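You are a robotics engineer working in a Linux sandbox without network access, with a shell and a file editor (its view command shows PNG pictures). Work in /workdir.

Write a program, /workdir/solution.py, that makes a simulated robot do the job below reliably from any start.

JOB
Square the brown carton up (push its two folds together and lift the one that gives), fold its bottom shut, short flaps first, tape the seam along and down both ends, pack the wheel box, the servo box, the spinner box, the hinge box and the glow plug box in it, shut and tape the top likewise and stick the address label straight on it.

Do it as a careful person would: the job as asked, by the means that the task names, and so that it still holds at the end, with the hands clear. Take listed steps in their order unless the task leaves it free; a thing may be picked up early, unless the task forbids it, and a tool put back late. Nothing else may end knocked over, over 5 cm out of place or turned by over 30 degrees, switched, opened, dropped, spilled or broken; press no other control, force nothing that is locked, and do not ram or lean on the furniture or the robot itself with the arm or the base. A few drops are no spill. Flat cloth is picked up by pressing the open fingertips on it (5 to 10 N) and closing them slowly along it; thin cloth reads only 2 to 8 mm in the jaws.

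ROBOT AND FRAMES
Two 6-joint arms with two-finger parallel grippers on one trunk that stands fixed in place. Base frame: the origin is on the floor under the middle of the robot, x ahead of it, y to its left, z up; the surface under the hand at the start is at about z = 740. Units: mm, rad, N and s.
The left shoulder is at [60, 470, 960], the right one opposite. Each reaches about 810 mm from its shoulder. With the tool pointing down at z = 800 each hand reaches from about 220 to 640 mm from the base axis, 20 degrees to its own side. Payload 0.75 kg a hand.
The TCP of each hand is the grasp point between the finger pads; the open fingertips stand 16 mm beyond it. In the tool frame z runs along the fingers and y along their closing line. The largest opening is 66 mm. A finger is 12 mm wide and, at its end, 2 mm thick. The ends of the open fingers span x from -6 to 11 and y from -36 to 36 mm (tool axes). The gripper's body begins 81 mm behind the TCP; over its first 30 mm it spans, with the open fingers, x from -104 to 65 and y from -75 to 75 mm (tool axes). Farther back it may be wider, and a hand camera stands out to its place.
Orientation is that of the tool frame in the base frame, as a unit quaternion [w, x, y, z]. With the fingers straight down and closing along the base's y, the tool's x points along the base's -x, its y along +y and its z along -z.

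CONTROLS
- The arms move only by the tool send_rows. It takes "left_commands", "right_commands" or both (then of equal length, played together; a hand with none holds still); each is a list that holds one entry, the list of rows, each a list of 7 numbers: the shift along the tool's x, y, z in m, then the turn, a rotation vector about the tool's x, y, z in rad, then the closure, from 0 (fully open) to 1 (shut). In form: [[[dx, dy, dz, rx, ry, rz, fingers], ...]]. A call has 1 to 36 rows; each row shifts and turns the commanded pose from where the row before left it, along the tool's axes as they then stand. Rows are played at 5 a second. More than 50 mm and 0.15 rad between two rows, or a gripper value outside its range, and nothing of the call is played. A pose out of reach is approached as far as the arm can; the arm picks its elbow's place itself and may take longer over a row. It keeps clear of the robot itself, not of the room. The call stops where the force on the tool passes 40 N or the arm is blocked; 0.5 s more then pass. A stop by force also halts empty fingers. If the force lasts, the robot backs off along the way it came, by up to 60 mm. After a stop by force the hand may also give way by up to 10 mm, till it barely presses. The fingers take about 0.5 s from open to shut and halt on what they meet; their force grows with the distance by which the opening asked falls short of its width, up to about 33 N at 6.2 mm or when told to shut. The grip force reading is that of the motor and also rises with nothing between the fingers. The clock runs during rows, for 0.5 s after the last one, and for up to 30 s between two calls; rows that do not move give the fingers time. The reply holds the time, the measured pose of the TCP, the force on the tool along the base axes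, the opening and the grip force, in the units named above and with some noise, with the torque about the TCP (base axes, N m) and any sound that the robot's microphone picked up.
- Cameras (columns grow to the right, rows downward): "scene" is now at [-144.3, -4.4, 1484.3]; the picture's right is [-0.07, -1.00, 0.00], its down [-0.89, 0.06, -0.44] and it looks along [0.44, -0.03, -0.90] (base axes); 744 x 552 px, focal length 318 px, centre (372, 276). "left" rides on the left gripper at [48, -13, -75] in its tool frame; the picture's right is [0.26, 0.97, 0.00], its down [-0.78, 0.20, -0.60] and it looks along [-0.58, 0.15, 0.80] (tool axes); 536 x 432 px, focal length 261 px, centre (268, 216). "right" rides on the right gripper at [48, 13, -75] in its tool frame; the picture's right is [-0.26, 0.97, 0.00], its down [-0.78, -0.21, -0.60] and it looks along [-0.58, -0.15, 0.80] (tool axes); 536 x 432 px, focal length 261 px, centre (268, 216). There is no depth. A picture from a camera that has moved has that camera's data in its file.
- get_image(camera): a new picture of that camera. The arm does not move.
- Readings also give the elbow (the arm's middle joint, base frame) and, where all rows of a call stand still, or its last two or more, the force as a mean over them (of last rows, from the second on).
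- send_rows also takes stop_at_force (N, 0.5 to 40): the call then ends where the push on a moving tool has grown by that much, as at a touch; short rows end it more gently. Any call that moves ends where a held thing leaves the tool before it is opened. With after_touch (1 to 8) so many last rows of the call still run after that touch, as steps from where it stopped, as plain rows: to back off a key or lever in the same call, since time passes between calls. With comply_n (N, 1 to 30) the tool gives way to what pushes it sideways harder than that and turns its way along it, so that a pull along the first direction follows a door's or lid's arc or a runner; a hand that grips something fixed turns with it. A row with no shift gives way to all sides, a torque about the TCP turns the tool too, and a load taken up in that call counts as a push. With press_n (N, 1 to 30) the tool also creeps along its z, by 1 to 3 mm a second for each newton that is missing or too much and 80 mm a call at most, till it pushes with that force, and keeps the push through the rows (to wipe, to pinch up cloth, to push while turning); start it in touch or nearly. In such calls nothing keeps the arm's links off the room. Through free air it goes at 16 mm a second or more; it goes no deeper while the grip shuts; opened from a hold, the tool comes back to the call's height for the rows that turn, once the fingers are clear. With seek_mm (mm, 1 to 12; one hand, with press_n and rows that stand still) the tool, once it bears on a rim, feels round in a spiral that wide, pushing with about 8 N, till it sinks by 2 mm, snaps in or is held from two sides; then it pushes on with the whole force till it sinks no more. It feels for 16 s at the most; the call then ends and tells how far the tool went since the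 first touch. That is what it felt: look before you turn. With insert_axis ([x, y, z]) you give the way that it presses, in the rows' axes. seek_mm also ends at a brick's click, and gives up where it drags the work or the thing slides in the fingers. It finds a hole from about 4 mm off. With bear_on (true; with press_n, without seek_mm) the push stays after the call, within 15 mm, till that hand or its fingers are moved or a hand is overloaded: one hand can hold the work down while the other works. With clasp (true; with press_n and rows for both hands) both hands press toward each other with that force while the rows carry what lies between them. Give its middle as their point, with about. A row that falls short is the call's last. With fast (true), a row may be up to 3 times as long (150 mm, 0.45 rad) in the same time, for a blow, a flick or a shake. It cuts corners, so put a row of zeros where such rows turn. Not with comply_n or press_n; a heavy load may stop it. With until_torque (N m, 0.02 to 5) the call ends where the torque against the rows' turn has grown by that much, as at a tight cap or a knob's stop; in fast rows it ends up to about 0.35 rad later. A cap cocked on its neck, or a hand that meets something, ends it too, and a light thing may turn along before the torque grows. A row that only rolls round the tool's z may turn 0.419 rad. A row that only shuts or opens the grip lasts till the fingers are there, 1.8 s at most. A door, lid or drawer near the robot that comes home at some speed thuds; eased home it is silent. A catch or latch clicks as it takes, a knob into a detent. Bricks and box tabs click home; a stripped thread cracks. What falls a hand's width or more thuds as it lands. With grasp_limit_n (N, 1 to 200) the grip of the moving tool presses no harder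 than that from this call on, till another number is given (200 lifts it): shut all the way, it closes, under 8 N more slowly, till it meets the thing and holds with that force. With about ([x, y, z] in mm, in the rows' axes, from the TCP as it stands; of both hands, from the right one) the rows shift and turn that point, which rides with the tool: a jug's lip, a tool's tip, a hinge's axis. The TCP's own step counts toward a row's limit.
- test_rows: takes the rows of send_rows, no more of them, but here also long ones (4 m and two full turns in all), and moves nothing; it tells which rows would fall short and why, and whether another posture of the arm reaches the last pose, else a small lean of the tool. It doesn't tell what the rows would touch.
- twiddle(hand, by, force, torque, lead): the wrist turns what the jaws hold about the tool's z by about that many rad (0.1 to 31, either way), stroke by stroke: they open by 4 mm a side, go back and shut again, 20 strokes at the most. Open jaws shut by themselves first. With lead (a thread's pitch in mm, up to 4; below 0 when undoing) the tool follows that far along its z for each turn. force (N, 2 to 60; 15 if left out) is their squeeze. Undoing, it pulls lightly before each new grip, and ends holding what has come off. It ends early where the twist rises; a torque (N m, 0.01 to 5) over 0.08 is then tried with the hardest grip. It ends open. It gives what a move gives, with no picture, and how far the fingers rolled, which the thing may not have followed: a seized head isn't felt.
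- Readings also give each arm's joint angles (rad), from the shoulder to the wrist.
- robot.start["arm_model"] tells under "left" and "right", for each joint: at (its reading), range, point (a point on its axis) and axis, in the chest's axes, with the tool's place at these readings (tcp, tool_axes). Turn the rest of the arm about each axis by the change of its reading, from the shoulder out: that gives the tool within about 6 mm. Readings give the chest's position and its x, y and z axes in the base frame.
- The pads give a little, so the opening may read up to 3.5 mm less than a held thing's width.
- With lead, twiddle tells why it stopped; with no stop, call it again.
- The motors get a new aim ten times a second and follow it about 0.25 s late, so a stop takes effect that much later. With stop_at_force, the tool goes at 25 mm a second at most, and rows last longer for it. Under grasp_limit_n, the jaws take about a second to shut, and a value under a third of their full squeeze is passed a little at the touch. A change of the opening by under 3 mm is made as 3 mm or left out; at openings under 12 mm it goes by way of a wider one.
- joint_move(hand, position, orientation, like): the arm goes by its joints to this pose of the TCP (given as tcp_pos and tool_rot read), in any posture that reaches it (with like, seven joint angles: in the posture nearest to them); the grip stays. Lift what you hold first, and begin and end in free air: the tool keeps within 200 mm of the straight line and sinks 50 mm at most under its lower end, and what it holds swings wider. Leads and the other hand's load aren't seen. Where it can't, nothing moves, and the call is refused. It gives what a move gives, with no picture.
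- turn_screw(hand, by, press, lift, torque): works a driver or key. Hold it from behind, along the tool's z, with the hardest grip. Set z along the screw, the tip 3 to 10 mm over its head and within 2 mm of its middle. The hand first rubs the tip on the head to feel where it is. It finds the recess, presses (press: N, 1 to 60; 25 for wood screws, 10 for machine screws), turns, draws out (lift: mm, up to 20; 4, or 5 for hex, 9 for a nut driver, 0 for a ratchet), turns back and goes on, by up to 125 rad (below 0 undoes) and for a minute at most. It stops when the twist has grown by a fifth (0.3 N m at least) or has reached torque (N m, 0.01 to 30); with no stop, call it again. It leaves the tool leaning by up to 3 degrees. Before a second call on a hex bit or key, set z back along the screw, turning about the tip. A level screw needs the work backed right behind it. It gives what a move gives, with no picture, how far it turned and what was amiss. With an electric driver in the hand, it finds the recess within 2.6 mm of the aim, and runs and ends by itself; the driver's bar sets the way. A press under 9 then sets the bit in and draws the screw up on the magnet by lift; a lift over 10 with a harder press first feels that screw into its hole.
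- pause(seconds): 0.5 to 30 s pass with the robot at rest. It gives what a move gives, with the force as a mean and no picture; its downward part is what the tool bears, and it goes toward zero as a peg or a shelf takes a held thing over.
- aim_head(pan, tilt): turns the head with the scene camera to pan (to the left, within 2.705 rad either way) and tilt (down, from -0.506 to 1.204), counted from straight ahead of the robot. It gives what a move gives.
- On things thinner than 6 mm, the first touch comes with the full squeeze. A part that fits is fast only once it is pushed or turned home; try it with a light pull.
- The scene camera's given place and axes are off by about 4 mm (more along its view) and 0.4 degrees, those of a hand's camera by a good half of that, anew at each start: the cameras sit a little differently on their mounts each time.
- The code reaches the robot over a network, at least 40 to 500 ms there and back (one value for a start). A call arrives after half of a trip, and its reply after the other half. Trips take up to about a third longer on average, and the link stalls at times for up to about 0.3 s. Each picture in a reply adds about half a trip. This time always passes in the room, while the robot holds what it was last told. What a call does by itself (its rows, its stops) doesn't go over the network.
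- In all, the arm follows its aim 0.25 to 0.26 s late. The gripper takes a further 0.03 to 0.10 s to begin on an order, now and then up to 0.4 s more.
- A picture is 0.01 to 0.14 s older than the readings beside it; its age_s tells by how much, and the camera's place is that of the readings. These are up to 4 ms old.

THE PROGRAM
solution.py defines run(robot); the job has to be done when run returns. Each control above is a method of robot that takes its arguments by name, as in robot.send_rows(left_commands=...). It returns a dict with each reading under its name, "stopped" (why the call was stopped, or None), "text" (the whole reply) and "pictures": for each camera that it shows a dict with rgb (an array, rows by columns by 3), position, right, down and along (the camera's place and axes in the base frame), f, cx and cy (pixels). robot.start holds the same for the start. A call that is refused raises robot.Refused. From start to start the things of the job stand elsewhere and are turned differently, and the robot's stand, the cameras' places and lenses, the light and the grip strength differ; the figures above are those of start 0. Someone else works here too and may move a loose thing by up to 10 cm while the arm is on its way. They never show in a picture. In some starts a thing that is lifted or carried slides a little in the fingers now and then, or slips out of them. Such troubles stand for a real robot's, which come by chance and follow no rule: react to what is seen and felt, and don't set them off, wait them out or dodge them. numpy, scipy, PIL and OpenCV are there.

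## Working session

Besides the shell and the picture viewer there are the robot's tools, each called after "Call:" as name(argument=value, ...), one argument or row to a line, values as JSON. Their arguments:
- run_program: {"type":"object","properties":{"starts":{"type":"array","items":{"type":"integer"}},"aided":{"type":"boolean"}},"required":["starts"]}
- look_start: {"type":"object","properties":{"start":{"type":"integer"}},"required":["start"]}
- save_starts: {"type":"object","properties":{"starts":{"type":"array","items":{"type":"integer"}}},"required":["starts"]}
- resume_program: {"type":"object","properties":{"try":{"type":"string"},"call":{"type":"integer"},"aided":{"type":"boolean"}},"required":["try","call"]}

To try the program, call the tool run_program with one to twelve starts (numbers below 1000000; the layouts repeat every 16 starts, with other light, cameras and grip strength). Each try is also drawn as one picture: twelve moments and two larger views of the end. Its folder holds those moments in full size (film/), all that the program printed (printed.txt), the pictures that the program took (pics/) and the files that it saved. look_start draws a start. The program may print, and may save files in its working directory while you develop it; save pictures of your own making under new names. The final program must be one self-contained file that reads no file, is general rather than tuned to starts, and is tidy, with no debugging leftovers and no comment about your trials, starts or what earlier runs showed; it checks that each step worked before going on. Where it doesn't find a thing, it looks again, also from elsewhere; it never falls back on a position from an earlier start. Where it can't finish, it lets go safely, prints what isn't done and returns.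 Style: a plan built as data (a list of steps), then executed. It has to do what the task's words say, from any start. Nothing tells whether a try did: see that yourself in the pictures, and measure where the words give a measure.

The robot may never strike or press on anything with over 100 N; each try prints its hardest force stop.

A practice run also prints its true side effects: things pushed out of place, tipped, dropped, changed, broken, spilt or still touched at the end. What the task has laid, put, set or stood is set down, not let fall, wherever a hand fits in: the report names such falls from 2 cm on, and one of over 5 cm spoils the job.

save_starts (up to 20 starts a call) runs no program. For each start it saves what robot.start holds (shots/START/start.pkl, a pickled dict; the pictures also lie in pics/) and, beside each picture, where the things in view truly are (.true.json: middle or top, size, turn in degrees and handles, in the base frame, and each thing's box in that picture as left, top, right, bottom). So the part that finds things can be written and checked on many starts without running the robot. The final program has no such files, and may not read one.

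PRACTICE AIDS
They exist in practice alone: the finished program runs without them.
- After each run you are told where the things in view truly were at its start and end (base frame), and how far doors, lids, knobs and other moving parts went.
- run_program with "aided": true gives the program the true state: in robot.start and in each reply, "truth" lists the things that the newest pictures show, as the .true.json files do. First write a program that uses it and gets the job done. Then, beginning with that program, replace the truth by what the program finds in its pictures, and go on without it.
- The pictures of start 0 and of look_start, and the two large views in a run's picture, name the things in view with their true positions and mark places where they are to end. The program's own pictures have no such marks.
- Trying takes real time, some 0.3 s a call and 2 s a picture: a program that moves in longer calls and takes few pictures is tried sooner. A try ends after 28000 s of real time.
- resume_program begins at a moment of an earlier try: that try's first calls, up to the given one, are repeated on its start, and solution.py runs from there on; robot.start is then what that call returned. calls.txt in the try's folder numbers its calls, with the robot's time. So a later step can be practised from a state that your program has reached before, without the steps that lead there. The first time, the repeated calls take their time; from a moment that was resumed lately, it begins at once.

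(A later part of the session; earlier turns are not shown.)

```bash
cd /workdir && cat src/60_tape.py src/90_plan.py; cat tools/build.py; cat dev/harness.py 2>/dev/null | head -150; ls tools dev
```

```text
# ---------------------------------------------------------------- taping

ROLLER, NOSE, HELD_AT = vec(237, -32, 0), vec(245, -34, -29), vec(50, 0, 0)  # in the gun's frame
GUN_BALLS = np.array([(-45, 0, 0, 20), (-15, 0, 0, 20), (15, 0, 0, 20), (50, 0, 0, 24), (131, 27, 0, 58),
                      (180, 0, 0, 36), (210, -18, 0, 32), (235, -30, 0, 28)], float)

# The roller's way in the carton's frame: along the seam, height, and the gun's forward lean in degrees.
# It lies inside the carton by as much as the soft arm needs to press the tape on.
UP_THE_END = [(-160, 20, 0), (-138, -11, 0), (-122, -11, 0), (-104, -11, 0), (-104, -11, 0), (-104, 20, 0), (-104, 36, 0)]
ONTO_THE_TOP = [(-104, 52, 0), (-104, 52, 0), (-95, 52, 3), (-75, 51, 10), (-50, 51, 15)]
ALONG_THE_SEAM = [(0, 51, 20), (50, 51, 25), (90, 52, 30), (108, 56, 35), (130, 62, 45), (145, 62, 58), (147, 49, 65)]
DOWN_THE_END = [(130, 46, 68), (102, 46, 68), (102, 46, 68), (100, 24, 68), (100, 4, 68), (100, -14, 68)]
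CUTTING = [(112, -14, 55), (122, -14, 40), (135, -14, 32), (165, -14, 32), (190, 24, 20), (170, 104, 20)]


def gun_at(frame, along, height, lean):
    return frame @ tool_at(vec(along, 0, height), np.column_stack([-Z, -X, Y]) @ rot_z(rad(lean)), ROLLER)


def gun_ready(carton):
    """Where the gun hangs nose down beside the carton."""
    return gun_at(carton.base, -160, 215, 0)


def strip(carton, keys):
    """The gun's poses along part of a strip. The top's strip ends where the bottom's begins. Low down the gun leans
    less, to keep the hand above the robot's stand."""
    keys = [(along, max(height, 7) if carton.stance == 'upright' else height, lean) for along, height, lean in keys]
    return [gun_at(carton.frame, along, height,
                   min(lean, np.interp(carton.frame[2, 3] + height - BENCH, (38, 95), (57, 68))))
            for along, height, lean in keys]


def raising(cell, roll, swivel):
    """The gun's poses as it is tipped up on its nose, so that it does not twist in the fingers, and then lifted.
    A little roll and swivel at the outset lead the wrist past its limits."""
    end, yaw, nose = gun_ready(cell.carton), yaw_of(cell.gun[:3, 0]), apply(cell.gun, NOSE)
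    poses = [tool_at(nose - 54 * share * heading(yaw),
                     rot_z(yaw + share * rad(swivel)) @ rot_y(share * PI / 4) @ rot_x(rad(roll) * (1 - share ** 2)), NOSE)
             for share in np.linspace(0, 1, 4)]
    yaw += rad(swivel)
    first, last, turn = apply(poses[-1], HELD_AT), apply(end, HELD_AT), (yaw_of(end[:3, 2]) - yaw) % (2 * PI)
    for share, dip, rise in ((0, 53, 0.3), (0.15, 58, 0.6), (0.3, 65, 0.9), (0.45, 70, 1), (0.6, 75, 1), (0.8, 85, 1),
                             (1, 90, 1)):
        place = first + (last - first) * (share ** 1.5, share ** 1.5, rise)
        poses.append(tool_at(place, rot_z(yaw + share * turn) @ rot_y(rad(dip)), HELD_AT))
    return poses


def gun_grasp(tilt):
    return tool_at(HELD_AT - 19 * Z, tool_axes((np.sin(rad(tilt)), 0, -np.cos(rad(tilt))), y=-Y), 17 * Z)


@motion('right', 50, ('gun handle', 'gun head', 'carton'), tilt=(30, 37, 23), roll=(0, 5, 9), swivel=(10, 30))
def work_with_the_gun(cell, _, tilt, roll, swivel):
    """From where the hand looks at the gun, where it grasps it, how it lifts it, and a sketch of the taping."""
    keys = UP_THE_END[1::4] + ONTO_THE_TOP[::4] + ALONG_THE_SEAM[3::3] + DOWN_THE_END[1::4] + CUTTING[2:]
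    run = [gun @ gun_grasp(tilt) for gun in raising(cell, roll, swivel) + strip(cell.carton, keys)]
    return [shifted(run[0], cell.gun[:3, :3] @ by) for by in ((-50, -15, 125), (-5, -roll, 60))] + run


def take_gun(cell):
    arm = cell.right

    def gun_stays():
        before = cell.gun
        cell.gun = find_gun(cell.look(arm), (before @ pose(ROLL_MIDDLE), (120, 120)))
        if cell.gun is None:
            cell.gun = before
            cell.see_gun()
        distance, angle = gap(before, cell.gun)
        return distance < 20 and angle < 0.15

    cell.see_gun()
    way = cell.approach(work_with_the_gun, gun_stays)[arm]
    cell.move({arm: way.run[1]})
    cell.settle(arm)
    cell.move({arm: way.run[2]}, speed=90, dwell=1)
    cell.pinch('handle', {arm: 22}, 5)
    arm.hold('tape gun', gun_grasp(way.option['tilt']), GUN_BALLS, way.run[12:0:-1])
    cell.move({arm: way.run[3:13]}, speed=[100] * 3 + [150] * 7)
    cell.make_sure_of(arm)


def holds_gun(cell):
    return cell.right.held == 'tape gun'


@motion('left', FULL_OPENING, tilt=(50, 42, 34), facing=(1, -1))
def hold_on_both_flaps(cell, _, tilt, facing):
    axes = tool_axes(-Z - np.tan(rad(tilt)) * X, y=facing * Y)
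    return [cell.carton.frame @ tool_at(vec(55, 0, z), axes, TIP - 8.5 * facing * X) for z in (112, 87, 26)]


@motion('left', 0, lean=(0.6, 0.9, 1.2))
def hold_beside_the_seam(cell, _, lean):
    axes = tool_axes((-lean, 1, -1), x=Y)
    return [cell.carton.frame @ tool_at(vec(30, -56, z), axes, TIP - 8.5 * X) for z in (100, 34)]


def tape_seam(cell):
    """The left hand holds the flaps shut while the gun runs up one end, along the seam and down the other end."""
    left, right = cell.arms

    def roll(keys, speed=35):
        cell.move({right: [gun @ right.grasp for gun in strip(cell.carton, keys)]}, speed)

    if not right.held:
        take_gun(cell)
    holding = cell.approach(hold_on_both_flaps)
    cell.move(legs(holding, 1), speed=50)
    cell.carton = with_flaps(cell.carton, LONG, 90)
    cell.move({right: gun_ready(cell.carton) @ right.grasp})
    roll(UP_THE_END[:1], 120)
    cell.settle(right)
    cell.heard = ''
    roll(UP_THE_END[1:], [70] + [35] * 5)
    cell.tape_begun = 'rip' in cell.heard
    roll(ONTO_THE_TOP)
    cell.move({left: shifted(left.goal, vec(0, 20, 60))})
    holding = cell.choose(hold_beside_the_seam)
    cell.swing(holding, {left: 0})
    cell.move(legs(holding, 1), speed=50)
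    roll(ALONG_THE_SEAM + DOWN_THE_END + CUTTING[:-1], [45] * 7 + [35] * 9 + [60] * 2)
    cell.move(legs(holding, 0, 1))
    cell.park(left)
    roll(CUTTING[-1:], 150)
    cell.move({right: gun_ready(cell.carton) @ right.grasp})
    cell.make_sure_of(right)


def is_taped(cell):
    """Whether tape shows, by its stronger colour, all along the seam and down the end that faces the head."""
    carton, view = cell.see_carton(), cell.look()
    top, end = LONG_HINGE + CARD, LENGTH / 2 + CARD
    spots = np.array([(x, 0, top) for x in range(-95, 96, 19)] + [(end, 0, top - depth) for depth in (14, 22, 30)])
    on, beside = (np.mean([view.at(apply(carton.frame, spots + y * Y), view.saturation) for y in offsets], 0)
                  for offsets in ((-9, 9), (-48, 48)))
    return cell.tape_begun and (on > 1.2 * beside)[view.sees(apply(carton.frame, spots))].all()


def return_gun(cell):
    if cell.right.held:
        cell.put_back(cell.right)
    cell.park(cell.right)


def gun_is_back(cell):
    before = cell.gun
    cell.see_gun()
    distance, angle = gap(before, cell.gun)
    return not cell.right.held and distance < 30 and angle < rad(15)
# ---------------------------------------------------------------- the plan

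Step = namedtuple('Step', 'name act check details', defaults=[()])
TRIES = 3


def closing(end, deepest, hold):
    return [Step(f'fold the short {end} flaps', fold_short_flaps, short_flaps_are_in, (deepest, hold)),
            Step(f'fold the long {end} flaps', fold_long_flaps, long_flaps_are_in),
            Step(f'take the tape gun for the {end}', take_gun, holds_gun),
            Step(f'tape the {end}', tape_seam, is_taped),
            Step(f'put the tape gun back after the {end}', return_gun, gun_is_back)]


PLAN = [Step('survey the bench', survey, lambda cell: cell.head_errors.any()),
        Step('find the things', find_things, lambda cell: cell.doubtful is not None),
        Step('make room for the carton', make_room, has_room),
        Step('square the carton up', square_up, is_squared),
        Step('stand it bottom up', stand_up, is_stood_up),
        *closing('bottom', 172, 6),
        Step('turn the carton over', turn_over, is_upright),
        Step('spread its long flaps', spread_long_flaps, long_flaps_are_out),
        *(Step(f'pack the {name}', pack, is_packed, (name,)) for name in SLOTS),
        Step('bring the carton back for taping', bring_to_taping, is_at_taping),
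        *closing('top', 155, 20),
        Step('take the label', take_label, holds_label),
        Step('stick it on', stick_label, label_is_on),
        Step('take the hands clear', Cell.park, Cell.hands_are_clear)]


def carry_out(cell, step):
    """Does a step and checks it, a few times if need be. Returns what was amiss in the end, or None."""
    for cell.attempt in range(TRIES):
        amiss = 'it has not worked'
        try:
            try:
                step.act(cell, *step.details)
            except Trouble as trouble:
                amiss = str(trouble)
                if isinstance(trouble, Mishap):
                    cell.retrace()
            if step.check(cell, *step.details):
                return None
        except Trouble as trouble:
            amiss = str(trouble)
    return amiss


def let_go(cell):
    """Puts back what the hands hold and takes them clear, as far as that can be done."""
    for arm in cell.arms:
        try:
            if arm.held:
                cell.put_back(arm)
            cell.park(arm)
        except Trouble as trouble:
            print(f'The {arm.side} hand could not be taken clear: {trouble}.')


def run(robot):
    cell = Cell(robot)
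    for number, step in enumerate(PLAN):
        amiss = carry_out(cell, step)
        if amiss:
            let_go(cell)
            print(f'Could not {step.name}: {amiss}.')
            print('Not done:', '; '.join(step.name for step in PLAN[number:]))
            return
# build.py [last=N] [exp=dev/x.py] [runs/X/state_NN.pkl] -> solution.py = src + harness (+ experiment, + embedded state)
# build.py final -> solution.py = src/*.py
import os,json,sys,glob,base64,zlib,ast,pickletools
s='\n\n'.join(open(f).read() for f in sorted(glob.glob('/workdir/src/*.py')))
A=sys.argv[1:]; opt=dict(a.split('=') for a in A if '=' in a); st=[a for a in A if a.endswith('.pkl')]
if 'final' not in A:
    s+=open('/workdir/dev/harness.py').read()+(open(opt['exp']).read() if 'exp' in opt else '')+'\nLAST=%s\n'%opt.get('last',99)
    blobs=[]
    for f in st:   # several states: the one whose camera matches robot.start is used
        raw=open(f,'rb').read(); d=os.path.dirname(f); n=next(a for o,a,p in pickletools.genops(raw) if o.name.startswith('BININT'))
        key={c:json.load(open(g[0]))['f'] for c in('scene','left','right') for g in [glob.glob(f'/workdir/runs/*_{d.split("_")[-1]}/pics/000_{c}.json')] if g}
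        blobs.append((key,base64.b64encode(zlib.compress(raw)).decode())); print(os.path.basename(d),'call',n)
    s+='STATE=%r\n'%blobs
ast.parse(s); open(opt.get('out','/workdir/solution.py'),'w').write(s)

# ================= development harness =================
import pickle, builtins, base64, traceback, zlib, time, sys, types
np.set_printoptions(precision=1, suppress=True, linewidth=200)
def log(*a):
    with open('out.txt','a') as f: builtins.print(*a,file=f)
def register():
    m=sys.modules.setdefault('sol',types.ModuleType('sol'))
    for k,v in list(globals().items()):
        if isinstance(v,type) and v.__module__ in('<run_path>','__main__','sol'): v.__module__='sol'; setattr(m,k,v)
class Spy:
    def __init__(s,robot): s.r=robot; s.start=robot.start; s.Refused=robot.Refused; s.n=0; s.truth={}; s.k=0; s.t=0; s.step=''; s.last=robot.start
    def __getattr__(s,name):
        f=getattr(s.r,name)
        def g(**kw):
            r=f(**kw)
            if name!='test_rows': s.n+=1
            if 't' in r: s.t=r['t']; s.last=r
            if name=='get_image': s.truth={t['name']:t for t in r.get('truth',[])}; s.pic=r['pictures'][kw['camera']]
            extra=[l for l in r['text'].split('\n') if not l.startswith(('t:','left_','right_','left joints','right joints','chest','head','stops so','taken'))]
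            if extra and name!='test_rows': log('     TEXT',s.n,[e[:200] for e in extra])
            return r
        return g
VERB=[1]
_play=Body.play
def _p(self,tracks,widths=None):
    goals={a:a.true(t[-1]) for a,t in tracks.items()}
    try: _play(self,tracks,widths)
    finally:
      if VERB[0]: log(f'    m {self.robot.n:3d} {self.robot.t:4.0f}s',*[f"{a.side[0]}{g[:3,3].round().astype(int)} e{a.at[:3,3]-g[:3,3]} {deg(gap(a.at,g)[1]):.1f} F{vec(*self.robot.last[a.side+'_ft_force']).round().astype(int)} w{a.width}" for a,g in goals.items()])
Body.play=_p
_choose=Body.choose
def _c(self,action,**details):
    ways=_choose(self,action,**details); width,obstacles,make=action.width,self.obstacles(*action.touched),action.make
    for a,w in ways.items():
        g=self.gaps(a,w.track,width,obstacles,ways[self.other(a)].track if len(ways)>1 else [self.other(a).aim])
        log('   way',make.__name__,a.side[0],{k:(plan_of(v).round() if np.ndim(v)==2 else v) for k,v in w.option.items()},'cost %.1f'%w.cost,'slack %.2f q5 %.2f q3 %.2f'%(a.slack(w.track),np.abs(w.track[:,4]).min(),w.track[:,2].min()),{k:round(v) for k,v in g.items() if v<12 and k!='bench'})
    return ways
Body.choose=_c
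def truth_line(T):
    s=' '.join(''.join(w[0] for w in n.split()[2:])+'='+str(int(t['now'])) for n,t in sorted(T.items()) if 'now' in t and 'brown' in n)
    for n in('brown carton','brown carton inside'):
        if n in T: s+=f" {n[-3:]}{T[n].get('centre') or T[n].get('top')} {T[n]['yaw']} {T[n].get('tilt')}"
    return s
_look=Cell.look
def _l(self,arm=None):
    v=_look(self,arm); r=self.robot; r.k+=1; p=r.pic; cam=arm.side if arm else 'scene'
    if hasattr(r,'r') and r.step!='survey the bench' or not arm:
        f=f'v{r.k:03d}{cam[0]}'; cv2.imwrite(f+'.png',p['rgb'][:,:,::-1],[cv2.IMWRITE_PNG_COMPRESSION,1])
        pickle.dump(dict(pose=v.pose,f=p['f'],cx=p['cx'],cy=p['cy'],balls=v.balls,screens=v.screens,grey=self.greys.get(cam),truth=r.truth,step=r.step,call=r.n,mat=self.mat,at=[a.at for a in self.arms],grasp=[a.grasp for a in self.arms],
            carton=self.carton and (self.carton.stance,self.carton.plan,self.carton.corner,self.carton.flaps)),open(f+'.pkl','wb'))
        log('    look',f,r.n,truth_line(r.truth) if not arm else '')
    return v
Cell.look=_l
_see=Cell.see_carton
def _s(self,*o):
    c=_see(self,*o); log('   carton',c.stance,c.plan[:2].round(),'az %.0f corner %.0f'%(deg(c.plan[2]),deg(c.corner)),deg(c.flaps).round(),'sup %.2f'%c.support); return c
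Cell.see_carton=_s
_init=Trouble.__init__
def _t(self,*a): log('  TROUBLE',*a); _init(self,*a)
Trouble.__init__=_t
def save(cell,name,number=0):
    r=cell.robot; cell.robot=None; register()
    d=cell.doubtful; cell.doubtful=None if d is None else d.astype('u1')
    pickle.dump((r.n,number,r.k,cell),open(f'state_{name}.pkl','wb')); cell.robot=r; cell.doubtful=d
def begin(robot):
    if not STATE: return Cell(robot),0
    P=robot.start.get('pictures') or {}
    blob=min(STATE,key=lambda e:sum(abs(e[0].get(c,0)-p['f']) for c,p in P.items()))[1]
    register(); robot.n,number,robot.k,cell=pickle.loads(zlib.decompress(base64.b64decode(blob))); cell.robot=robot
    if cell.doubtful is not None: cell.doubtful=np.float32(cell.doubtful)
    for k,v in dict(trail=[],attempt=0,label_on_top=None).items(): cell.__dict__.setdefault(k,v)
    for a in cell.arms:
        if not hasattr(a,'grasp'): a.hold(None)
        a.__dict__.setdefault('force',np.zeros(3))
    return cell,number
def steps(cell,first,last=99):
    for number,step in list(enumerate(PLAN))[first:last]:
        r=cell.robot; r.step=step.name; log(f'== {number} {step.name} (call {r.n}, {r.t:.0f}s, cpu {time.process_time():.0f})')
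        def check(*a,step=step):
            ok=step.check(*a)
            if not ok: log('  CHECK FAILED',step.name)
            return ok
        amiss=carry_out(cell,step._replace(check=check))
        if amiss: log('GAVE UP',step.name,amiss); let_go(cell); return False
        save(cell,f'{number+1:02d}',number+1)
    log('END',cell.robot.n,'%.0fs'%cell.robot.t); return True
def experiment(cell,number): steps(cell,number,LAST)
def run(robot):
    try: experiment(*begin(Spy(robot)))
    except Exception: log(traceback.format_exc())
dev:
base0.py
cal2v.py
cal_start2.py
core.py
e10.py
e11.py
e12.py
e13.py
e14.py
e15.py
e16.py
e17.py
e18.py
e19.py
e2.py
e20.py
e21.py
e22.py
e23.py
e24.py
e25.py
e26.py
e27.py
e28.py
e29.py
e3.py
e30.py
e4.py
e5.py
e6.py
e7.py
e8.py
e9.py
harness.py
lib1.py
lib2.py
old
r1.py
r2.py
r3.py
r4.py
x1.py
x2.py
x3.py
x4.py

tools:
brief
build.py
cal.py
cal2.py
dry.py
dryall
dump.py
ed.py
fric.py
geo.py
gunin.py
kp.py
last
lay.py
mont.py
off.py
plot.py
rect.py
scan.py
show
surv.py
t1.py
t2.py
t3.py
views.py
```

```bash
cd /workdir && cat src/70_boxes.py src/80_label.py; cat tools/dry.py; cat tools/brief; cat dev/x4.py; ls runs | tail -20
```

```text
# ---------------------------------------------------------------- the boxes

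# Where each box goes: along the seam, and on which side of it. The tall ones stay clear of the short flaps' sweep.
SLOTS = {'wheel box': (64, 1), 'servo box': (3, 1), 'spinner box': (8, -1), 'hinge box': (-62, 1),
         'glow plug box': (-62, -1)}


def across(lie, quarter):
    return lie[1 - quarter % 2]


def box_grasp(lie, quarter=0, pitch=17, skew=0, roll=0):
    """The tool's pose in a box's frame: turned by some quarters, pitched about the closing line, and askew."""
    lowest = 3.5 + 8.5 * np.sin(rad(pitch)) + (across(lie, quarter) / 2 + 10) * np.sin(rad(abs(roll)))
    height = max(lie[2] - 20, lowest)
    ahead = 10 if lie[0] > 80 else (lie[2] - height) / 2 * np.tan(rad(pitch - 17))
    axes = rot_z(rad(skew)) @ rot_x(rad(roll)) @ tool_axes((-np.sin(rad(pitch)), 0, -np.cos(rad(pitch))), x=X)
    return pose(axes=rot_z(quarter * PI / 2)) @ tool_at(vec(-ahead, 0, height), axes, TIP)


@motion('left', 60, quarter=(0, 2))
def grasp_of_a_box(cell, _, name, **grasp):
    """From where the hand looks at a box, where it grasps it, and the box lifted over its neighbours."""
    frame, lie = cell.boxes[name]
    if across(lie, grasp['quarter']) + 7 * bool(grasp.get('skew')) > 59:
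        return []
    at = frame @ box_grasp(lie, **grasp)
    return [shifted(at, -85 * at[:3, 2]), shifted(at, -40 * at[:3, 2]), at, shifted(at, 50 * Z)]


@motion('left', 60, quarter=(0, 2, 1, 3), pitch=(17, 30, 40), skew=(0, 18, -18), roll=(0, 14, -14))
def carrying_aside(cell, arm, name, spot, quarter, pitch, skew, roll):
    lie = cell.boxes[name][1]
    run = grasp_of_a_box.make(cell, arm, name, quarter=quarter, pitch=pitch, skew=skew, roll=roll)
    down = spot @ shifted(box_grasp(lie, quarter, pitch), np.sin(rad(abs(roll))) * across(lie, quarter) / 2 * Z)
    return run and run + [shifted(down, 50 * Z), down, shifted(down, -70 * down[:3, 2])]


@motion('left', 50, ('carton', 'bench'))
def lowering_into_the_carton(cell, _, name, lie):
    along, side = SLOTS[name]
    base, lean = cell.carton.base, np.sign(along) * rad(15) * (abs(along) > 30)
    slot = base @ pose((along, side * (21 if lie[0] > 80 else 35), 7 if lean else 5), rot_z(-side * PI / 2))
    slot = turned(slot, -lean * base[:3, 1], apply(base, (along - np.sign(along) * lie[1] / 2, 0, 7)))
    down = slot @ box_grasp(lie)
    return [base @ pose((0.3 * along, 15, 222), tool_axes(-Z, x=-side * Y)), shifted(down, -85 * down[:3, 2]),
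            shifted(down, -40 * down[:3, 2]), down]


def at_box(cell, action, name):
    """A motion as it applies to one box."""
    return action._replace(width=cell.boxes[name][1][1] + 16, touched=(name,))


def can_be_taken(cell, name, frame, options=grasp_of_a_box.options):
    """Whether a box that lies there can be taken beside the open carton: as packing needs it, or by other grasps."""
    packing = Carton('upright', cell.packing_place, flaps=rad([-50, 0, -50, 0]))
    supposed = cell.supposing(boxes={**cell.boxes, name: (frame, cell.boxes[name][1])},
                              carton=cell.carton if cell.carton.stance == 'upright' else packing)
    return supposed.weigh(at_box(cell, grasp_of_a_box, name)._replace(options=options), name=name)[0] < 13


def pick_box(cell, action, name):
    """Grasps a box in the best way of a motion that begins with its grasp. Returns that way."""
    arm = cell.left

    def box_stays():
        before, lie = cell.boxes[name]
        found = cell.box_in(cell.look(arm), name, (before, (130, 130)))
        if found and np.array_equal(found[1], lie):
            cell.boxes[name] = found
        else:
            cell.see_box(name)
        frame, now = cell.boxes[name]
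        turn = wrap(plan_of(frame)[2] - plan_of(before)[2], PI)
        cell.boxes[name] = on_bench(*frame[:2, 3], plan_of(before)[2] + turn), now
        return norm(frame[:2, 3] - before[:2, 3]) < 14 and abs(turn) < 0.2 and np.array_equal(now, lie)

    way = cell.approach(at_box(cell, action, name), box_stays, name=name)[arm]
    width = across(cell.boxes[name][1], way.option['quarter'])
    cell.move({arm: way.run[1]}, widths={arm: width + 20})
    cell.settle(arm)
    cell.move({arm: way.run[2]}, speed=60, dwell=1)
    cell.pinch(name, {arm: width - 2}, 5)
    frame, lie = cell.boxes[name]
    arm.hold(name, inverse(frame) @ way.run[2], [(0, 0, lie[2] / 2, norm(lie[:2]) / 2)],
             [shifted(way.run[2], 120 * Z), way.run[3], way.run[2], way.run[0]])
    return way


def set_down(cell):
    """Opens the left hand's fingers a little. Returns whether its box was still between them."""
    arm = cell.left
    held = arm.width > arm.girth - 6
    cell.grip({arm: arm.girth + 9})
    arm.hold(None)
    return held


def room_needed(cell, carton):
    """Balls (centres, radii) that cover where the carton will stand, and where the left hand goes to square it up."""
    taping, packing = on_bench(*cell.taping_place), on_bench(*cell.packing_place)
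    centres = np.vstack([apply(taping, [(0, 0, 20)]), apply(packing, grid((-55, 0, 55), (-20, 20), 20))])
    radii = vec(160, *[105] * 6)
    if carton.stance == 'lying':
        track = cell.supposing(boxes={}, carton=carton).choose(push_on_the_folds)[cell.left].track
        hand, sizes = cell.left.balls(track, 0)
        edge = apply(carton.base, grid(np.linspace(-110, 110, 9), [(LENGTH + WIDTH) / 2 - 15], 10))
        centres, radii = np.vstack([centres, edge, *hand]), np.r_[radii, [28] * 9, np.tile(sizes + 8, len(hand))]
    return centres, radii


def keeps_out(lie, frame, room):
    return (box_distance(*block(lie * (-0.5, -0.5, 0), lie * (0.5, 0.5, 1), frame), room[0]) > room[1]).all()


def may_stay(cell, name, room):
    frame, lie = cell.boxes[name]
    return keeps_out(lie, frame, room) and can_be_taken(cell, name, frame, carrying_aside.options)


def free_spots(cell, name, room, count=5):
    """The nearest frames to which a box can be moved."""
    (frame, lie), shoulder = cell.boxes[name], cell.left.shoulder
    places = apply(cell.mat, grid(np.arange(FRONT_EDGE + 45, 160, 22), np.arange(LEFT_EDGE - 45, 200, -22), 10))
    reach = norm((places - shoulder)[:, :2], axis=1)
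    gaps = np.min([box_distance(*box, places) for box in cell.obstacles('bench', name).values()], axis=0)
    usable = (reach > 230) & (reach < 540) & (gaps > lie[1] / 2 + 30) & (gaps > lie[0] / 2 + 12)
    effort = norm(places - frame[:3, 3], axis=1) + 3 * np.maximum(0, lie[0] / 2 + 40 - gaps)
    spots = []
    for place in places[usable][np.argsort(effort[usable])]:
        spot = on_bench(*place[:2], plan_of(frame)[2] + yaw_of(place - shoulder) - yaw_of(frame[:3, 3] - shoulder))
        if (all(gap(spot, other)[0] > 40 for other in spots) and keeps_out(lie, shifted(spot, -12 * Y), room)
                and can_be_taken(cell, name, shifted(spot, -12 * Y))):
            spots.append(spot)
        if len(spots) == count:
            break
    return spots


def move_aside(cell, name, room):
    arm = cell.left
    way = pick_box(cell, carrying_aside._replace(shared=choices(spot=free_spots(cell, name, room))), name)
    cell.move({arm: way.run[3]}, speed=100)
    cell.make_sure_of(arm)
    cell.move({arm: way.run[4:6]}, speed=[150, 60], dwell=1)
    held = set_down(cell)
    cell.move({arm: way.run[6]})
    if not held:
        raise Trouble(f'the {name} has slipped out of the fingers')
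    cell.boxes[name] = way.option['spot'], cell.boxes[name][1]


def make_room(cell):
    """Moves aside the boxes that are in the way of the carton or would be out of reach behind it, and the flat carton
    if a hand has no room beside it."""
    nudge = needed_nudge(cell)
    room = room_needed(cell, nudged(cell.carton, **nudge) if nudge else cell.carton)
    for name in sorted(cell.boxes, key=lambda name: cell.boxes[name][0][1, 3]):
        if not may_stay(cell, name, room):
            move_aside(cell, name, room)
    if nudge:
        nudge_carton(cell, nudge)


def has_room(cell):
    cell.park()
    view = cell.look()
    for name in cell.boxes:
        cell.see_box(name, view)
    if needed_nudge(cell):
        return False
    centres, radii = room_needed(cell, cell.carton)
    return all(may_stay(cell, name, (centres, radii - 8)) for name in cell.boxes)


def pack(cell, name):
    arm = cell.left
    cell.park(cell.right)
    if not arm.held:
        if not can_be_taken(cell, name, cell.boxes[name][0]):
            move_aside(cell, name, room_needed(cell, cell.carton))
        pick_box(cell, grasp_of_a_box, name)
        cell.move({arm: arm.way_back[0]})
        cell.make_sure_of(arm)
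    cell.see_carton()
    way = cell.approach(lowering_into_the_carton, name=name, lie=cell.boxes[name][1])[arm]
    cell.make_sure_of(arm)
    cell.move({arm: way.run[1:]}, speed=[150, 120, 50], dwell=1)
    set_down(cell)
    cell.move({arm: way.run[2::-1]})
    del cell.boxes[name]
    cell.look(arm)


def is_packed(cell, name):
    """Whether the box was set down in the carton; if not, it is found again."""
    if name in cell.boxes and not cell.left.held:
        cell.see_box(name)
    return name not in cell.boxes
# ---------------------------------------------------------------- the label

PINCHED_AT = vec(-40, 0, 0)  # in the label's frame
# The fingertips' way from there, ahead and up. The label droops, so the hand draws back as it lays it down.
PEELING = [(-42, 12), (0, 3), (-12, 6), (-25, 30), (-25, 110)]
LAYING = [(16, 80), (16, 52), (9, 40), (4, 25), (0, 8)]
LEAVING = [(0, 12), (-32, 13), (-70, 40), (-70, 90)]
DABS = (47, 28, 9, -9, -28, -47)


def label_place(carton, side):
    """Where the label goes: on one long flap, along the seam."""
    return carton.frame @ pose((0, 34 * side, LONG_HINGE + CARD))


def label_route(frame, grasp, keys):
    return [frame @ shifted(grasp, (ahead, 0, up)) for ahead, up in keys]


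def label_grasp(facing, tilt, swerve, **_):
    return tool_at(PINCHED_AT, rot_y(rad(tilt)) @ tool_axes(heading(rad(swerve)), y=facing * Z), TIP)


@motion('right', 24, ('label', 'carton'), side=(1, -1), facing=(1, -1), tilt=(20, 28, 36), swerve=(0, -15, 15, 30))
def work_with_the_label(cell, _, **option):
    """The hand pinches the label's free end, peels it off its feeder, lays it on the carton and draws away."""
    peeling = label_route(cell.label, label_grasp(**option), PEELING)
    laying = label_route(label_place(cell.carton, option['side']), label_grasp(**option), LAYING + LEAVING)
    return peeling + [blend(peeling[-1], laying[0], k / 4) for k in (1, 2, 3)] + laying


def take_label(cell):
    arm = cell.right

    def label_stays():
        before, seen = cell.label, find_label(cell.look(), (cell.label, (110, 110)))
        cell.label = before if seen is None else seen
        return gap(before, cell.label)[0] < 12

    cell.park()
    cell.see_carton()
    cell.see_label()
    way = cell.approach(work_with_the_label, label_stays)[arm]
    cell.settle(arm)
    cell.move({arm: way.run[1]}, speed=60, dwell=1)
    cell.grip({arm: 0})
    cell.move({arm: way.run[2:9]}, speed=[30, 50, 100] + [150] * 4)
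    arm.hold('label', label_grasp(**way.option), np.c_[grid((-30, 0, 30), (-20, 20), -20), [20] * 6], way.run[4::-1])


def drooping(x, y, yaw, *bends):
    """The white part of a label that hangs from the fingers as three stiff strips, having slid in them a little."""
    frame, strips = pose(PINCHED_AT, rot_y(bends[0])) @ pose((x, y, 0), rot_z(yaw)) @ pose(-17 * X), []
    for length, bend in zip((38, 38, 23.5), (0, *bends[1:])):
        frame = frame @ pose(axes=rot_y(bend))
        strips.append(apply(frame, cuboid((0, -38, 0), (length, 38, 0))))
        frame = frame @ pose(38 * X)
    return np.array(strips)


def holds_label(cell):
    """Whether the head sees the label in the fingers; notes how it sits there."""
    arm = cell.right
    if not arm.held:
        return False
    view, frame, tilt = cell.look(), arm.at @ inverse(arm.grasp), np.arccos(abs(arm.grasp[2, 1]))
    (x, y, yaw, *_), support = fit([(view, whitish(view))], lambda values: apply(frame, drooping(*values)),
                                   (0, 0, 0, tilt, 0.25, 0.1), (5, 8, 0.15, 0.02, 0.1, 0.1), (12, 8, 4, 3))
    log('   held', x, y, deg(yaw), support)
    if support < 0.4:
        arm.hold(None)
        return False
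    arm.grasp = turned(shifted(arm.grasp, (-x, -y, 0)), -yaw * Z, PINCHED_AT)
    return True


@motion('right', 0, side=(1, -1))
def laying_of_the_label(cell, arm, side):
    return label_route(label_place(cell.carton, side), arm.grasp, LAYING + LEAVING)


@motion('left', 44, ('carton', 'other arm'), tilt=(42, 34, 50), facing=(1, -1))
def pressing_on(cell, _, side, tilt, facing):
    """Dabs all along the label; rubbing would drag the carton."""
    axes = tool_axes(-Z - np.tan(rad(tilt)) * X, y=facing * Y)
    keys = [(95, 80), (60, 35)] + [(x, z) for x in DABS for z in (14, -11, -11, -11, 14)] + [(-40, 70)]
    return [label_place(cell.carton, side) @ tool_at(vec(x, 0, z), axes, TIP - 8.5 * facing * X) for x, z in keys]


def stick_label(cell):
    """The right hand lays the label down and lets go once the left one presses on it."""
    left, right = cell.arms
    if not right.held:
        raise Trouble('no hand holds the label')
    laying = cell.approach(laying_of_the_label)[right]
    pressing = cell.choose(pressing_on, side=laying.option['side'])
    cell.swing(pressing, {left: pressing_on.width})
    cell.settle(right)
    cell.move({right: laying.run[1:len(LAYING)]}, speed=40)
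    cell.move(legs(pressing, 1, 15), speed=70)
    cell.move({right: laying.run[len(LAYING):]}, speed=[20, 30, 100, 100], widths={right: 8})
    right.hold(None)
    cell.label_on_top = label_place(cell.carton, laying.option['side'])
    cell.move(legs(pressing, 15), speed=70)


def label_is_on(cell):
    """Whether the label lies flat, straight and wholly on the carton's top."""
    if cell.label_on_top is None:
        return False
    cell.park()
    top, view = cell.see_carton().frame @ pose((LONG_HINGE + CARD) * Z), cell.look()
    (x, y, yaw), support = fit([(view, whitish(view))], lambda p: apply(top @ pose((*p[:2], 0), rot_z(p[2])), LABEL_WHITE),
                               plan_of(inverse(top) @ cell.label_on_top), (15, 15, 0.1), (12, 8, 4, 3))
    log('   on', x, y, deg(yaw), support)
    return support > 0.7 and abs(yaw) < rad(6) and abs(x) < LENGTH / 2 - LABEL_HALF[0] and abs(y) < 44
# dry.py [layouts...]: kinematic dry run of the plan with perfect perception; prints chosen ways and troubles
import sys,os,pickle,subprocess,time
sys.path.insert(0,'/workdir/tools'); from surv import load,MATS,START
subprocess.run(['python3','/workdir/tools/build.py','out=/tmp/dry_%d.py'%os.getpid()]); os.chdir('/tmp')
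G={'__name__':'sol'}; exec(open('/tmp/dry_%d.py'%os.getpid()).read(),G); globals().update({k:v for k,v in G.items() if k not in('load','__name__')})
LOG=[]; G['log']=lambda *a:LOG.append(' '.join(map(str,a))); G['save']=lambda *a:None
def put(a,q): a.aim=a.joints=np.array(q); a.read_pose=a.ideal(q)
def play(self,tracks,widths=None):
    n=max(len(t) for t in tracks.values()); self.robot.t+=n*.2+.8
    for a,t in tracks.items():
        t=np.array(t); j=np.abs(np.diff(t,axis=0,prepend=[a.aim])).max()
        if j>.9: LOG.append(f'   JUMP {a.side} {j:.2f}')
        put(a,t[-1]); w=(widths or {}).get(a)
        if w is not None:
            a.width=min(66,float(np.ravel(w)[-1]))
            if a.width==0 and n==4:
                tip=apply(a.goal,TIP); a.width=2.5
                for k,(f,lie) in self.boxes.items():
                    if norm(tip-f[:3,3])<45: a.width=lie[int(abs(a.goal[:3,1]@f[:3,1])>.7)]-2
                if norm(tip-apply(self.gun,HELD_AT))<30: a.width=21.6
def call(self,c,**k):
    self.robot.t+=k.get('seconds',0)
def byj(self,a,q): put(a,q); LOG.append('   joint_move '+a.side); self.robot.t+=2
Body.play=play; Body.call=call; Body.go_by_joints=byj; Body.settle=lambda *a,**k:None
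Cell.look=lambda s,a=None:None; Cell.see_carton=lambda s,*a:s.carton; Cell.carton_stays=lambda s:True
Cell.see_box=Cell.see_gun=Cell.see_label=lambda *a:None; Cell.box_in=lambda s,v,n,r:s.boxes[n]
G["find_gun"]=G["find_label"]=lambda *a:None
_ch=Body.choose
def why(self,action,**det):
    try: return _ch(self,action,**det)
    except Trouble:
        make,sides,width,touched,shared,options=action; arms=[getattr(self,k) for k in sides]; obstacles=self.obstacles(*touched)
        for _,common in shared[:2]:
          for a in arms:
            for _,o in options[:int(os.environ.get('N',6))]:
                run=make(self,a,**o,**common,**det); W=a.ways(run)
                if not run: continue
                if W: LOG.append(f'  why {a.side[0]} {o} '+' | '.join('awk %.0f '%w+str({k:round(v) for k,v in self.gaps(a,t,width,obstacles,[self.other(a).aim] if len(arms)==1 else ()).items() if v<0}) for w,t in W)); continue
                bad=[i for i,p in enumerate(run) if not a.postures(p)]
                if bad: LOG.append(f'  why {a.side[0]} {o} out of reach at {bad}'); continue
                out=[]
                for q in a.postures(run[0]):
                    q=wrap(q); dense=run[:1]+[blend(x,y,k/3) for x,y in zip(run,run[1:]) for k in(1,2,3)]
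                    for i,p in enumerate(dense):
                        q=min([q+wrap(k-q) for k in a.postures(p)] or [q*9],key=lambda k:np.abs(k-q).sum())
                        if a.slack(q)<.02: out.append(f'limit at {i/3:.1f} {q.round(2).tolist()}'); break
                LOG.append(f'  why {a.side[0]} {o} {out}')
        raise
Body.choose=why
def layout(n):
    from lay import things
    try: T=load(n)[2]
    except Exception: T={**load({7:2,11:2,13:2}[n])[2],**things(n)}
    S=START(n)
    class Rb: start=S; Refused=KeyError; n=0; t=0; k=0
    c=Cell(Rb()); c.mat=on_bench(*MATS[n],0); t=things(n)['brown carton']
    c.carton=Carton('lying',(*(vec(*t['centre'])+75*heading(rad(t['yaw'])))[:2],rad(t['yaw']+90)),FLAT)
    for k in BOXES: c.boxes[k]=on_bench(*things(n)[k]['centre'][:2],rad(things(n)[k]['yaw'])),BOXES[k][0]
    t=T.get('blue tape gun',{}); c.gun=pose(t['handles'][0],rot_z(rad(t['yaw']))) if 'handles' in t and n not in(7,11,13) else pose(vec(*MATS[n],0)+(-53,-458,769),rot_z(rad(5)))
    t=T['address label']; c.label=pose(t['centre'],rot_z(rad(t['yaw']+90))); c.park(); return c
if __name__=='__main__':
  first,last=eval(os.environ.get('STEPS','2,99')); LIM=float(os.environ.get('LIM',9))
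  for n in map(int,sys.argv[1:]) if sys.argv[1:] else range(16):
    c=layout(n); t0=time.process_time(); print(f'##### {n} mat',MATS[n],'gun',plan_of(c.gun).round(1)); 
    for k,s in list(enumerate(PLAN))[first:last]:
        LOG.clear(); t1=time.process_time(); ok=True
        try: s.act(c,*s.details)
        except Trouble: ok=False
        for l in LOG:
            if not l.startswith('   way') or float(l.split('cost ')[1].split()[0])>LIM: print(k,l.replace("'","").replace('array',''))
        if not ok: break
    print('   sim %.0fs cpu %.0fs'%(c.robot.t,time.process_time()-t0))
#!/bin/bash
# brief RUN START [from-step [to-step]] : log without moves (M=1 keeps them, L=1 keeps looks)
f=/workdir/runs/$(printf %03d $((10#$1)))_start$2/out.txt; a=${3:-0}; b=${4:-99}
awk -v a=$a -v b=$b -v M=$M -v L=$L 'BEGIN{s=a} /^== /{s=$2} s>=a&&s<=b{ if(/^    m /&&M=="")next; if(/^    look/&&L=="")next; if(/^   way/&&M=="")next; print}' $f | sed 's/  */ /g; s/\[ /[/g; s/ \]/]/g; s/'"'"'//g; s/\. / /g; s/\.\]/]/g' | cut -c1-${W:-210}
def peek(cell,arm,eye,target):
    eye,target=apply(cell.carton.frame,eye),apply(cell.carton.frame,target); az=yaw_of(target-eye)
    try:
        if cell.visit({arm:[cell.camera_at(arm,eye,target,az+r) for r in(0,PI,.5,-.5,2.5,-2.5,1.5,-1.5)]},{arm:66}): cell.look(arm)
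        else: log('no peek',eye)
        cell.park(arm)
    except Trouble: pass
def experiment(cell,number):
    if not steps(cell,number,LAST) or LAST<99: return
    peek(cell,cell.left,(290,-20,110),(110,0,10)); peek(cell,cell.right,(-260,70,130),(-110,0,10))
058_start9
059_start14
059_start2
059_start8
060_start2
061_start2
062_start2
063_start2
064_start0
064_start1
064_start10
064_start12
064_start14
064_start15
064_start3
064_start4
064_start5
064_start6
064_start8
064_start9
```

```bash
cd /workdir && for s in 5 6 8; do echo "--- $s"; M=1 W=220 tools/brief 064 $s 3 4 | head -30; done
```

```text
--- 5
== 3 square the carton up (call 58, 105s, cpu 18)
 way push_on_the_folds l {facing: 1, skew: -15, offset: -34} cost 5.2 slack 0.48 q5 0.51 q3 1.62 {}
 way push_on_the_folds r {facing: 1, skew: -15, offset: -34} cost 4.2 slack 0.46 q5 0.73 q3 2.37 {}
 m 59 116s l[552 152 1029] e[-1.9 -1.1 -5.1] 0.9 F[-5 4 1] w0.0
 m 61 124s l[314 22 816] e[-0.3 -1.4 0.9] 0.3 F[-2 3 2] w0.0 r[353 -386 814] e[1.6 0.1 0.4] 0.5 F[1 -1 2] w0.0
 m 63 128s l[314 22 752] e[-1.6 -1 0.7] 0.2 F[-6 8 6] w0.0 r[353 -386 750] e[3.8 -0.5 1.3] 0.7 F[-8 -2 11] w0.0
 deepest 11.948440727959838
 TEXT 64 [stopped in row 10 (left hand): the force on the tool passed its limit at 40 N (the readings are from after the stop); the commanded pose is now the measured one]
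 TROUBLE a move was cut short: stopped in row 10 (left hand): the force on the tool passed its limit at 40 N (the readings are from after the stop); the commanded pose is now the measured one
 m 64 130s l[321 -31 921] e[-0.3 38.4 -167.9] 29.7 F[2 0 4] w0.0 r[333 -213 900] e[28.9 -167.2 -139.1] 21.7 F[1 1 3] w0.0
 m 65 135s l[314 22 816] e[-1.3 -11.7 16.5] 2.2 F[0 -10 -5] w0.0 r[353 -386 814] e[-1.5 6.2 2.2] 1.2 F[0 12 -5] w0.0
 TEXT 69 [heard: thud]
 m 69 145s l[434 16 938] e[-2.2 0.5 -4.2] 0.7 F[5 -5 -2] w0.0
 m 71 153s l[330 420 1080] e[-1.3 -0 3] 0.6 F[6 0 2] w0.0 r[330 -420 1080] e[-1.3 -0.3 2.3] 0.7 F[1 1 -4] w0.0
 carton lying [366 -189] az 4 corner 2 [-0 0 -0 0] sup 1.00
 CHECK FAILED square the carton up
 way push_on_the_folds l {facing: 1, skew: 0, offset: -18} cost 4.9 slack 0.48 q5 0.37 q3 1.61 {}
 way push_on_the_folds r {facing: 1, skew: -15, offset: -18} cost 4.2 slack 0.45 q5 0.74 q3 2.35 {}
 m 73 160s l[549 139 1026] e[0 0.1 -0.7] 0.4 F[-6 3 2] w0.0
 m 75 168s l[330 13 816] e[-1.4 0.7 -2.2] 0.4 F[-3 4 1] w0.0 r[359 -395 814] e[0.3 -0.2 -0.2] 0.2 F[2 -1 2] w0.0
 m 77 171s l[330 13 752] e[-0.8 -0.4 0.8] 0.4 F[-4 5 4] w0.0 r[359 -395 750] e[1.5 -0.5 0.9] 0.5 F[-10 0 16] w0.0
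 deepest 14.287344729568522
 TEXT 78 [stopped in row 11 (left hand): the force on the tool passed its limit at 40 N (the readings are from after the stop); the commanded pose is now the measured one]
 TROUBLE a move was cut short: stopped in row 11 (left hand): the force on the tool passed its limit at 40 N (the readings are from after the stop); the commanded pose is now the measured one
 m 78 174s l[333 -29 921] e[6.5 26.7 -168.2] 29.8 F[1 0 4] w0.0 r[344 -211 900] e[24.5 -180.1 -140.7] 21.7 F[0 -3 2] w0.0
 m 79 179s l[330 13 816] e[0.6 -2.5 10.1] 1.0 F[-1 0 -4] w0.0 r[359 -395 814] e[1.3 -0.6 3.1] 0.9 F[3 0 -5] w0.0
 carton lying [368 -190] az 5 corner 2 [-0 0 0 0] sup 0.99
 CHECK FAILED square the carton up
 way push_on_the_folds l {facing: 1, skew: 0, offset: -18} cost 2.9 slack 0.47 q5 0.37 q3 1.60 {}
 way push_on_the_folds r {facing: 1, skew: -15, offset: -18} cost 2.5 slack 0.45 q5 0.74 q3 2.34 {}
--- 6
== 3 square the carton up (call 69, 105s, cpu 18)
 way push_on_the_folds l {facing: -1, skew: -15, offset: -18} cost 6.0 slack 0.37 q5 0.43 q3 1.37 {}
 way push_on_the_folds r {facing: 1, skew: 0, offset: -18} cost 2.3 slack 0.39 q5 1.22 q3 1.54 {}
 m 70 116s l[354 -13 816] e[-0.5 0.5 -0.1] 0.3 F[-2 6 1] w0.0 r[483 -402 814] e[1 -1.8 -1.2] 0.5 F[-7 1 3] w0.0
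 m 72 118s l[354 -13 752] e[-0.6 -0.4 0.6] 0.4 F[-5 7 4] w0.0 r[483 -402 750] e[-0 -2 2] 0.3 F[-12 -1 10] w0.0
 deepest 15.456133876176539
 TEXT 73 [stopped in row 10 (left hand): the force on the tool passed its limit at 40 N (the readings are from after the stop); the commanded pose is now the measured one]
 TROUBLE a move was cut short: stopped in row 10 (left hand): the force on the tool passed its limit at 40 N (the readings are from after the stop); the commanded pose is now the measured one
 m 73 121s l[365 -38 920] e[1 8.5 -168.1] 29.3 F[4 -4 4] w0.0 r[417 -212 901] e[66.3 -189 -138.6] 22.2 F[-3 -1 1] w0.0
 TEXT 74 [heard: thud]
 m 74 125s l[354 -13 816] e[2.8 -2 9.3] 1.0 F[-1 1 -3] w0.0 r[483 -402 814] e[3.5 1.6 4.6] 0.7 F[5 0 -3] w0.0
 carton lying [430 -193] az 20 corner 2 [-0 -0 1 0] sup 0.99
 CHECK FAILED square the carton up
 way push_on_the_folds l {facing: -1, skew: -15, offset: -18} cost 4.9 slack 0.39 q5 0.42 q3 1.42 {}
 way push_on_the_folds r {facing: 1, skew: 0, offset: -18} cost 0.9 slack 0.40 q5 1.21 q3 1.56 {}
 m 78 132s l[349 -6 816] e[0.7 0.7 -0.8] 0.5 F[1 0 2] w0.0 r[480 -394 814] e[0.5 -0.3 0] 0.5 F[3 0 3] w0.0
 m 80 134s l[349 -6 752] e[0.3 -1.6 0.4] 0.2 F[-2 4 3] w0.0 r[480 -394 750] e[0.7 -1.2 2] 0.2 F[-14 0 12] w0.0
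 deepest 17.78944433127406
 TEXT 81 [stopped in row 11 (left hand): the force on the tool passed its limit at 40 N (the readings are from after the stop); the commanded pose is now the measured one]
 TROUBLE a move was cut short: stopped in row 11 (left hand): the force on the tool passed its limit at 40 N (the readings are from after the stop); the commanded pose is now the measured one
 m 81 137s l[362 -37 920] e[-2.1 14.7 -168.2] 29.8 F[3 -3 3] w0.0 r[415 -212 901] e[66 -181.5 -138.1] 22.7 F[-6 -2 0] w0.0
 TEXT 82 [heard: thud]
 m 82 141s l[349 -6 816] e[1.8 -1.1 10.7] 1.5 F[-1 0 -4] w0.0 r[480 -394 814] e[5 1.1 5.5] 1.1 F[9 1 -4] w0.0
 carton lying [428 -185] az 20 corner 2 [-1 -0 1 0] sup 1.00
 CHECK FAILED square the carton up
 way push_on_the_folds l {facing: -1, skew: -15, offset: -18} cost 4.9 slack 0.42 q5 0.41 q3 1.47 {}
 way push_on_the_folds r {facing: 1, skew: 0, offset: -18} cost 0.9 slack 0.40 q5 1.21 q3 1.55 {}
 m 86 148s l[345 1 816] e[-0.5 -0.6 -2.1] 0.3 F[0 0 2] w0.0 r[480 -386 814] e[1.7 -0.2 -0.9] 0.2 F[-9 2 2] w0.0
 m 88 150s l[345 1 752] e[-0.3 -1.8 0.3] 0.2 F[-5 7 5] w0.0 r[480 -386 750] e[1.4 -0.9 2.1] 0.3 F[-15 -1 12] w0.0
 deepest 20.28515370425696
--- 8
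== 3 square the carton up (call 67, 120s, cpu 35)
 way push_on_the_folds l {facing: 1, skew: 0, offset: -18} cost 4.5 slack 0.67 q5 0.40 q3 2.08 {}
 way push_on_the_folds r {facing: 1, skew: -15, offset: -18} cost 4.4 slack 0.61 q5 0.49 q3 2.03 {}
 m 68 131s l[503 346 946] e[3.5 0.4 1.1] 0.5 F[1 -2 1] w0.0
 m 70 136s r[538 -284 947] e[1.3 2 -1.1] 0.2 F[0 0 2] w0.0
 m 72 139s l[322 249 816] e[1 -2.4 2.6] 0.4 F[1 -1 3] w0.0 r[374 -157 814] e[-2.3 1.7 -0.7] 0.3 F[1 0 1] w0.0
 m 74 142s l[322 249 752] e[0.8 -3.2 0.8] 0.6 F[-4 2 3] w0.0 r[374 -157 750] e[0.6 2.8 2.6] 0.5 F[-7 -6 10] w0.0
 deepest 13.017180295761309
 TEXT 75 [stopped in row 10 (left hand): the force on the tool passed its limit at 40 N (the readings are from after the stop); the commanded pose is now the measured one]
 TROUBLE a move was cut short: stopped in row 10 (left hand): the force on the tool passed its limit at 40 N (the readings are from after the stop); the commanded pose is now the measured one
 m 75 145s l[346 70 921] e[-16.1 168.3 -168.1] 29.3 F[0 2 6] w0.0 r[367 -111 901] e[15.1 -35.1 -141.1] 20.6 F[1 -1 2] w0.0
 m 76 149s l[322 249 816] e[3.9 0.3 3.8] 0.8 F[-1 0 -6] w0.0 r[374 -157 814] e[1.4 0.6 7.8] 0.7 F[4 2 -4] w0.0
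 TEXT 80 [heard: thud]
 m 80 158s l[430 270 874] e[-0.7 -2.1 0.2] 0.5 F[0 -1 -2] w0.0
 m 82 161s r[473 -192 881] e[-3 -3.1 -0.9] 0.4 F[0 0 -3] w0.0
 m 84 166s l[330 420 1080] e[-1 -1.9 1.9] 0.9 F[1 -1 -4] w0.0 r[330 -420 1080] e[0.1 -1.8 3.8] 0.8 F[0 1 -4] w0.0
 carton lying [414 65] az 5 corner 5 [2 -1 1 0] sup 0.76
 CHECK FAILED square the carton up
 way push_on_the_folds l {facing: 1, skew: 0, offset: -34} cost 5.7 slack 0.30 q5 0.45 q3 2.00 {servo box: 8}
 way push_on_the_folds r {facing: 1, skew: -15, offset: -34} cost 5.5 slack 0.58 q5 0.46 q3 1.94 {label: 9}
 m 86 173s r[550 -276 954] e[2.6 -0.8 -1.6] 0.1 F[0 0 1] w0.0
 m 88 180s l[360 265 816] e[1.5 -0.3 -0.1] 0.4 F[1 1 3] w0.0 r[393 -143 814] e[1.5 -0.6 -3.3] 0.3 F[0 0 2] w0.0
 m 90 182s l[360 265 752] e[1.4 -0.8 0.7] 0.3 F[-6 2 5] w0.0 r[393 -143 750] e[2.1 0.9 2.3] 0.4 F[-7 -7 10] w0.0
 deepest 15.969307371182524
 TEXT 91 [stopped in row 12 (left hand): the force on the tool passed its limit at 40 N (the readings are from after the stop); the commanded pose is now the measured one]
 TROUBLE a move was cut short: stopped in row 12 (left hand): the force on the tool passed its limit at 40 N (the readings are from after the stop); the commanded pose is now the measured one
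 m 91 185s l[375 85 920] e[-9.1 162.9 -167.9] 29.2 F[1 -1 0] w0.0 r[388 -97 901] e[6.9 -17 -135.5] 19.6 F[0 1 1] w0.0
 m 92 190s l[360 265 816] e[4.9 0.2 5.4] 0.8 F[-2 0 -4] w0.0 r[393 -143 814] e[3.4 -0.1 4] 0.6 F[3 3 -4] w0.0
 carton lying [416 61] az 5 corner 5 [2 -2 1 1] sup 0.79
 CHECK FAILED square the carton up
```

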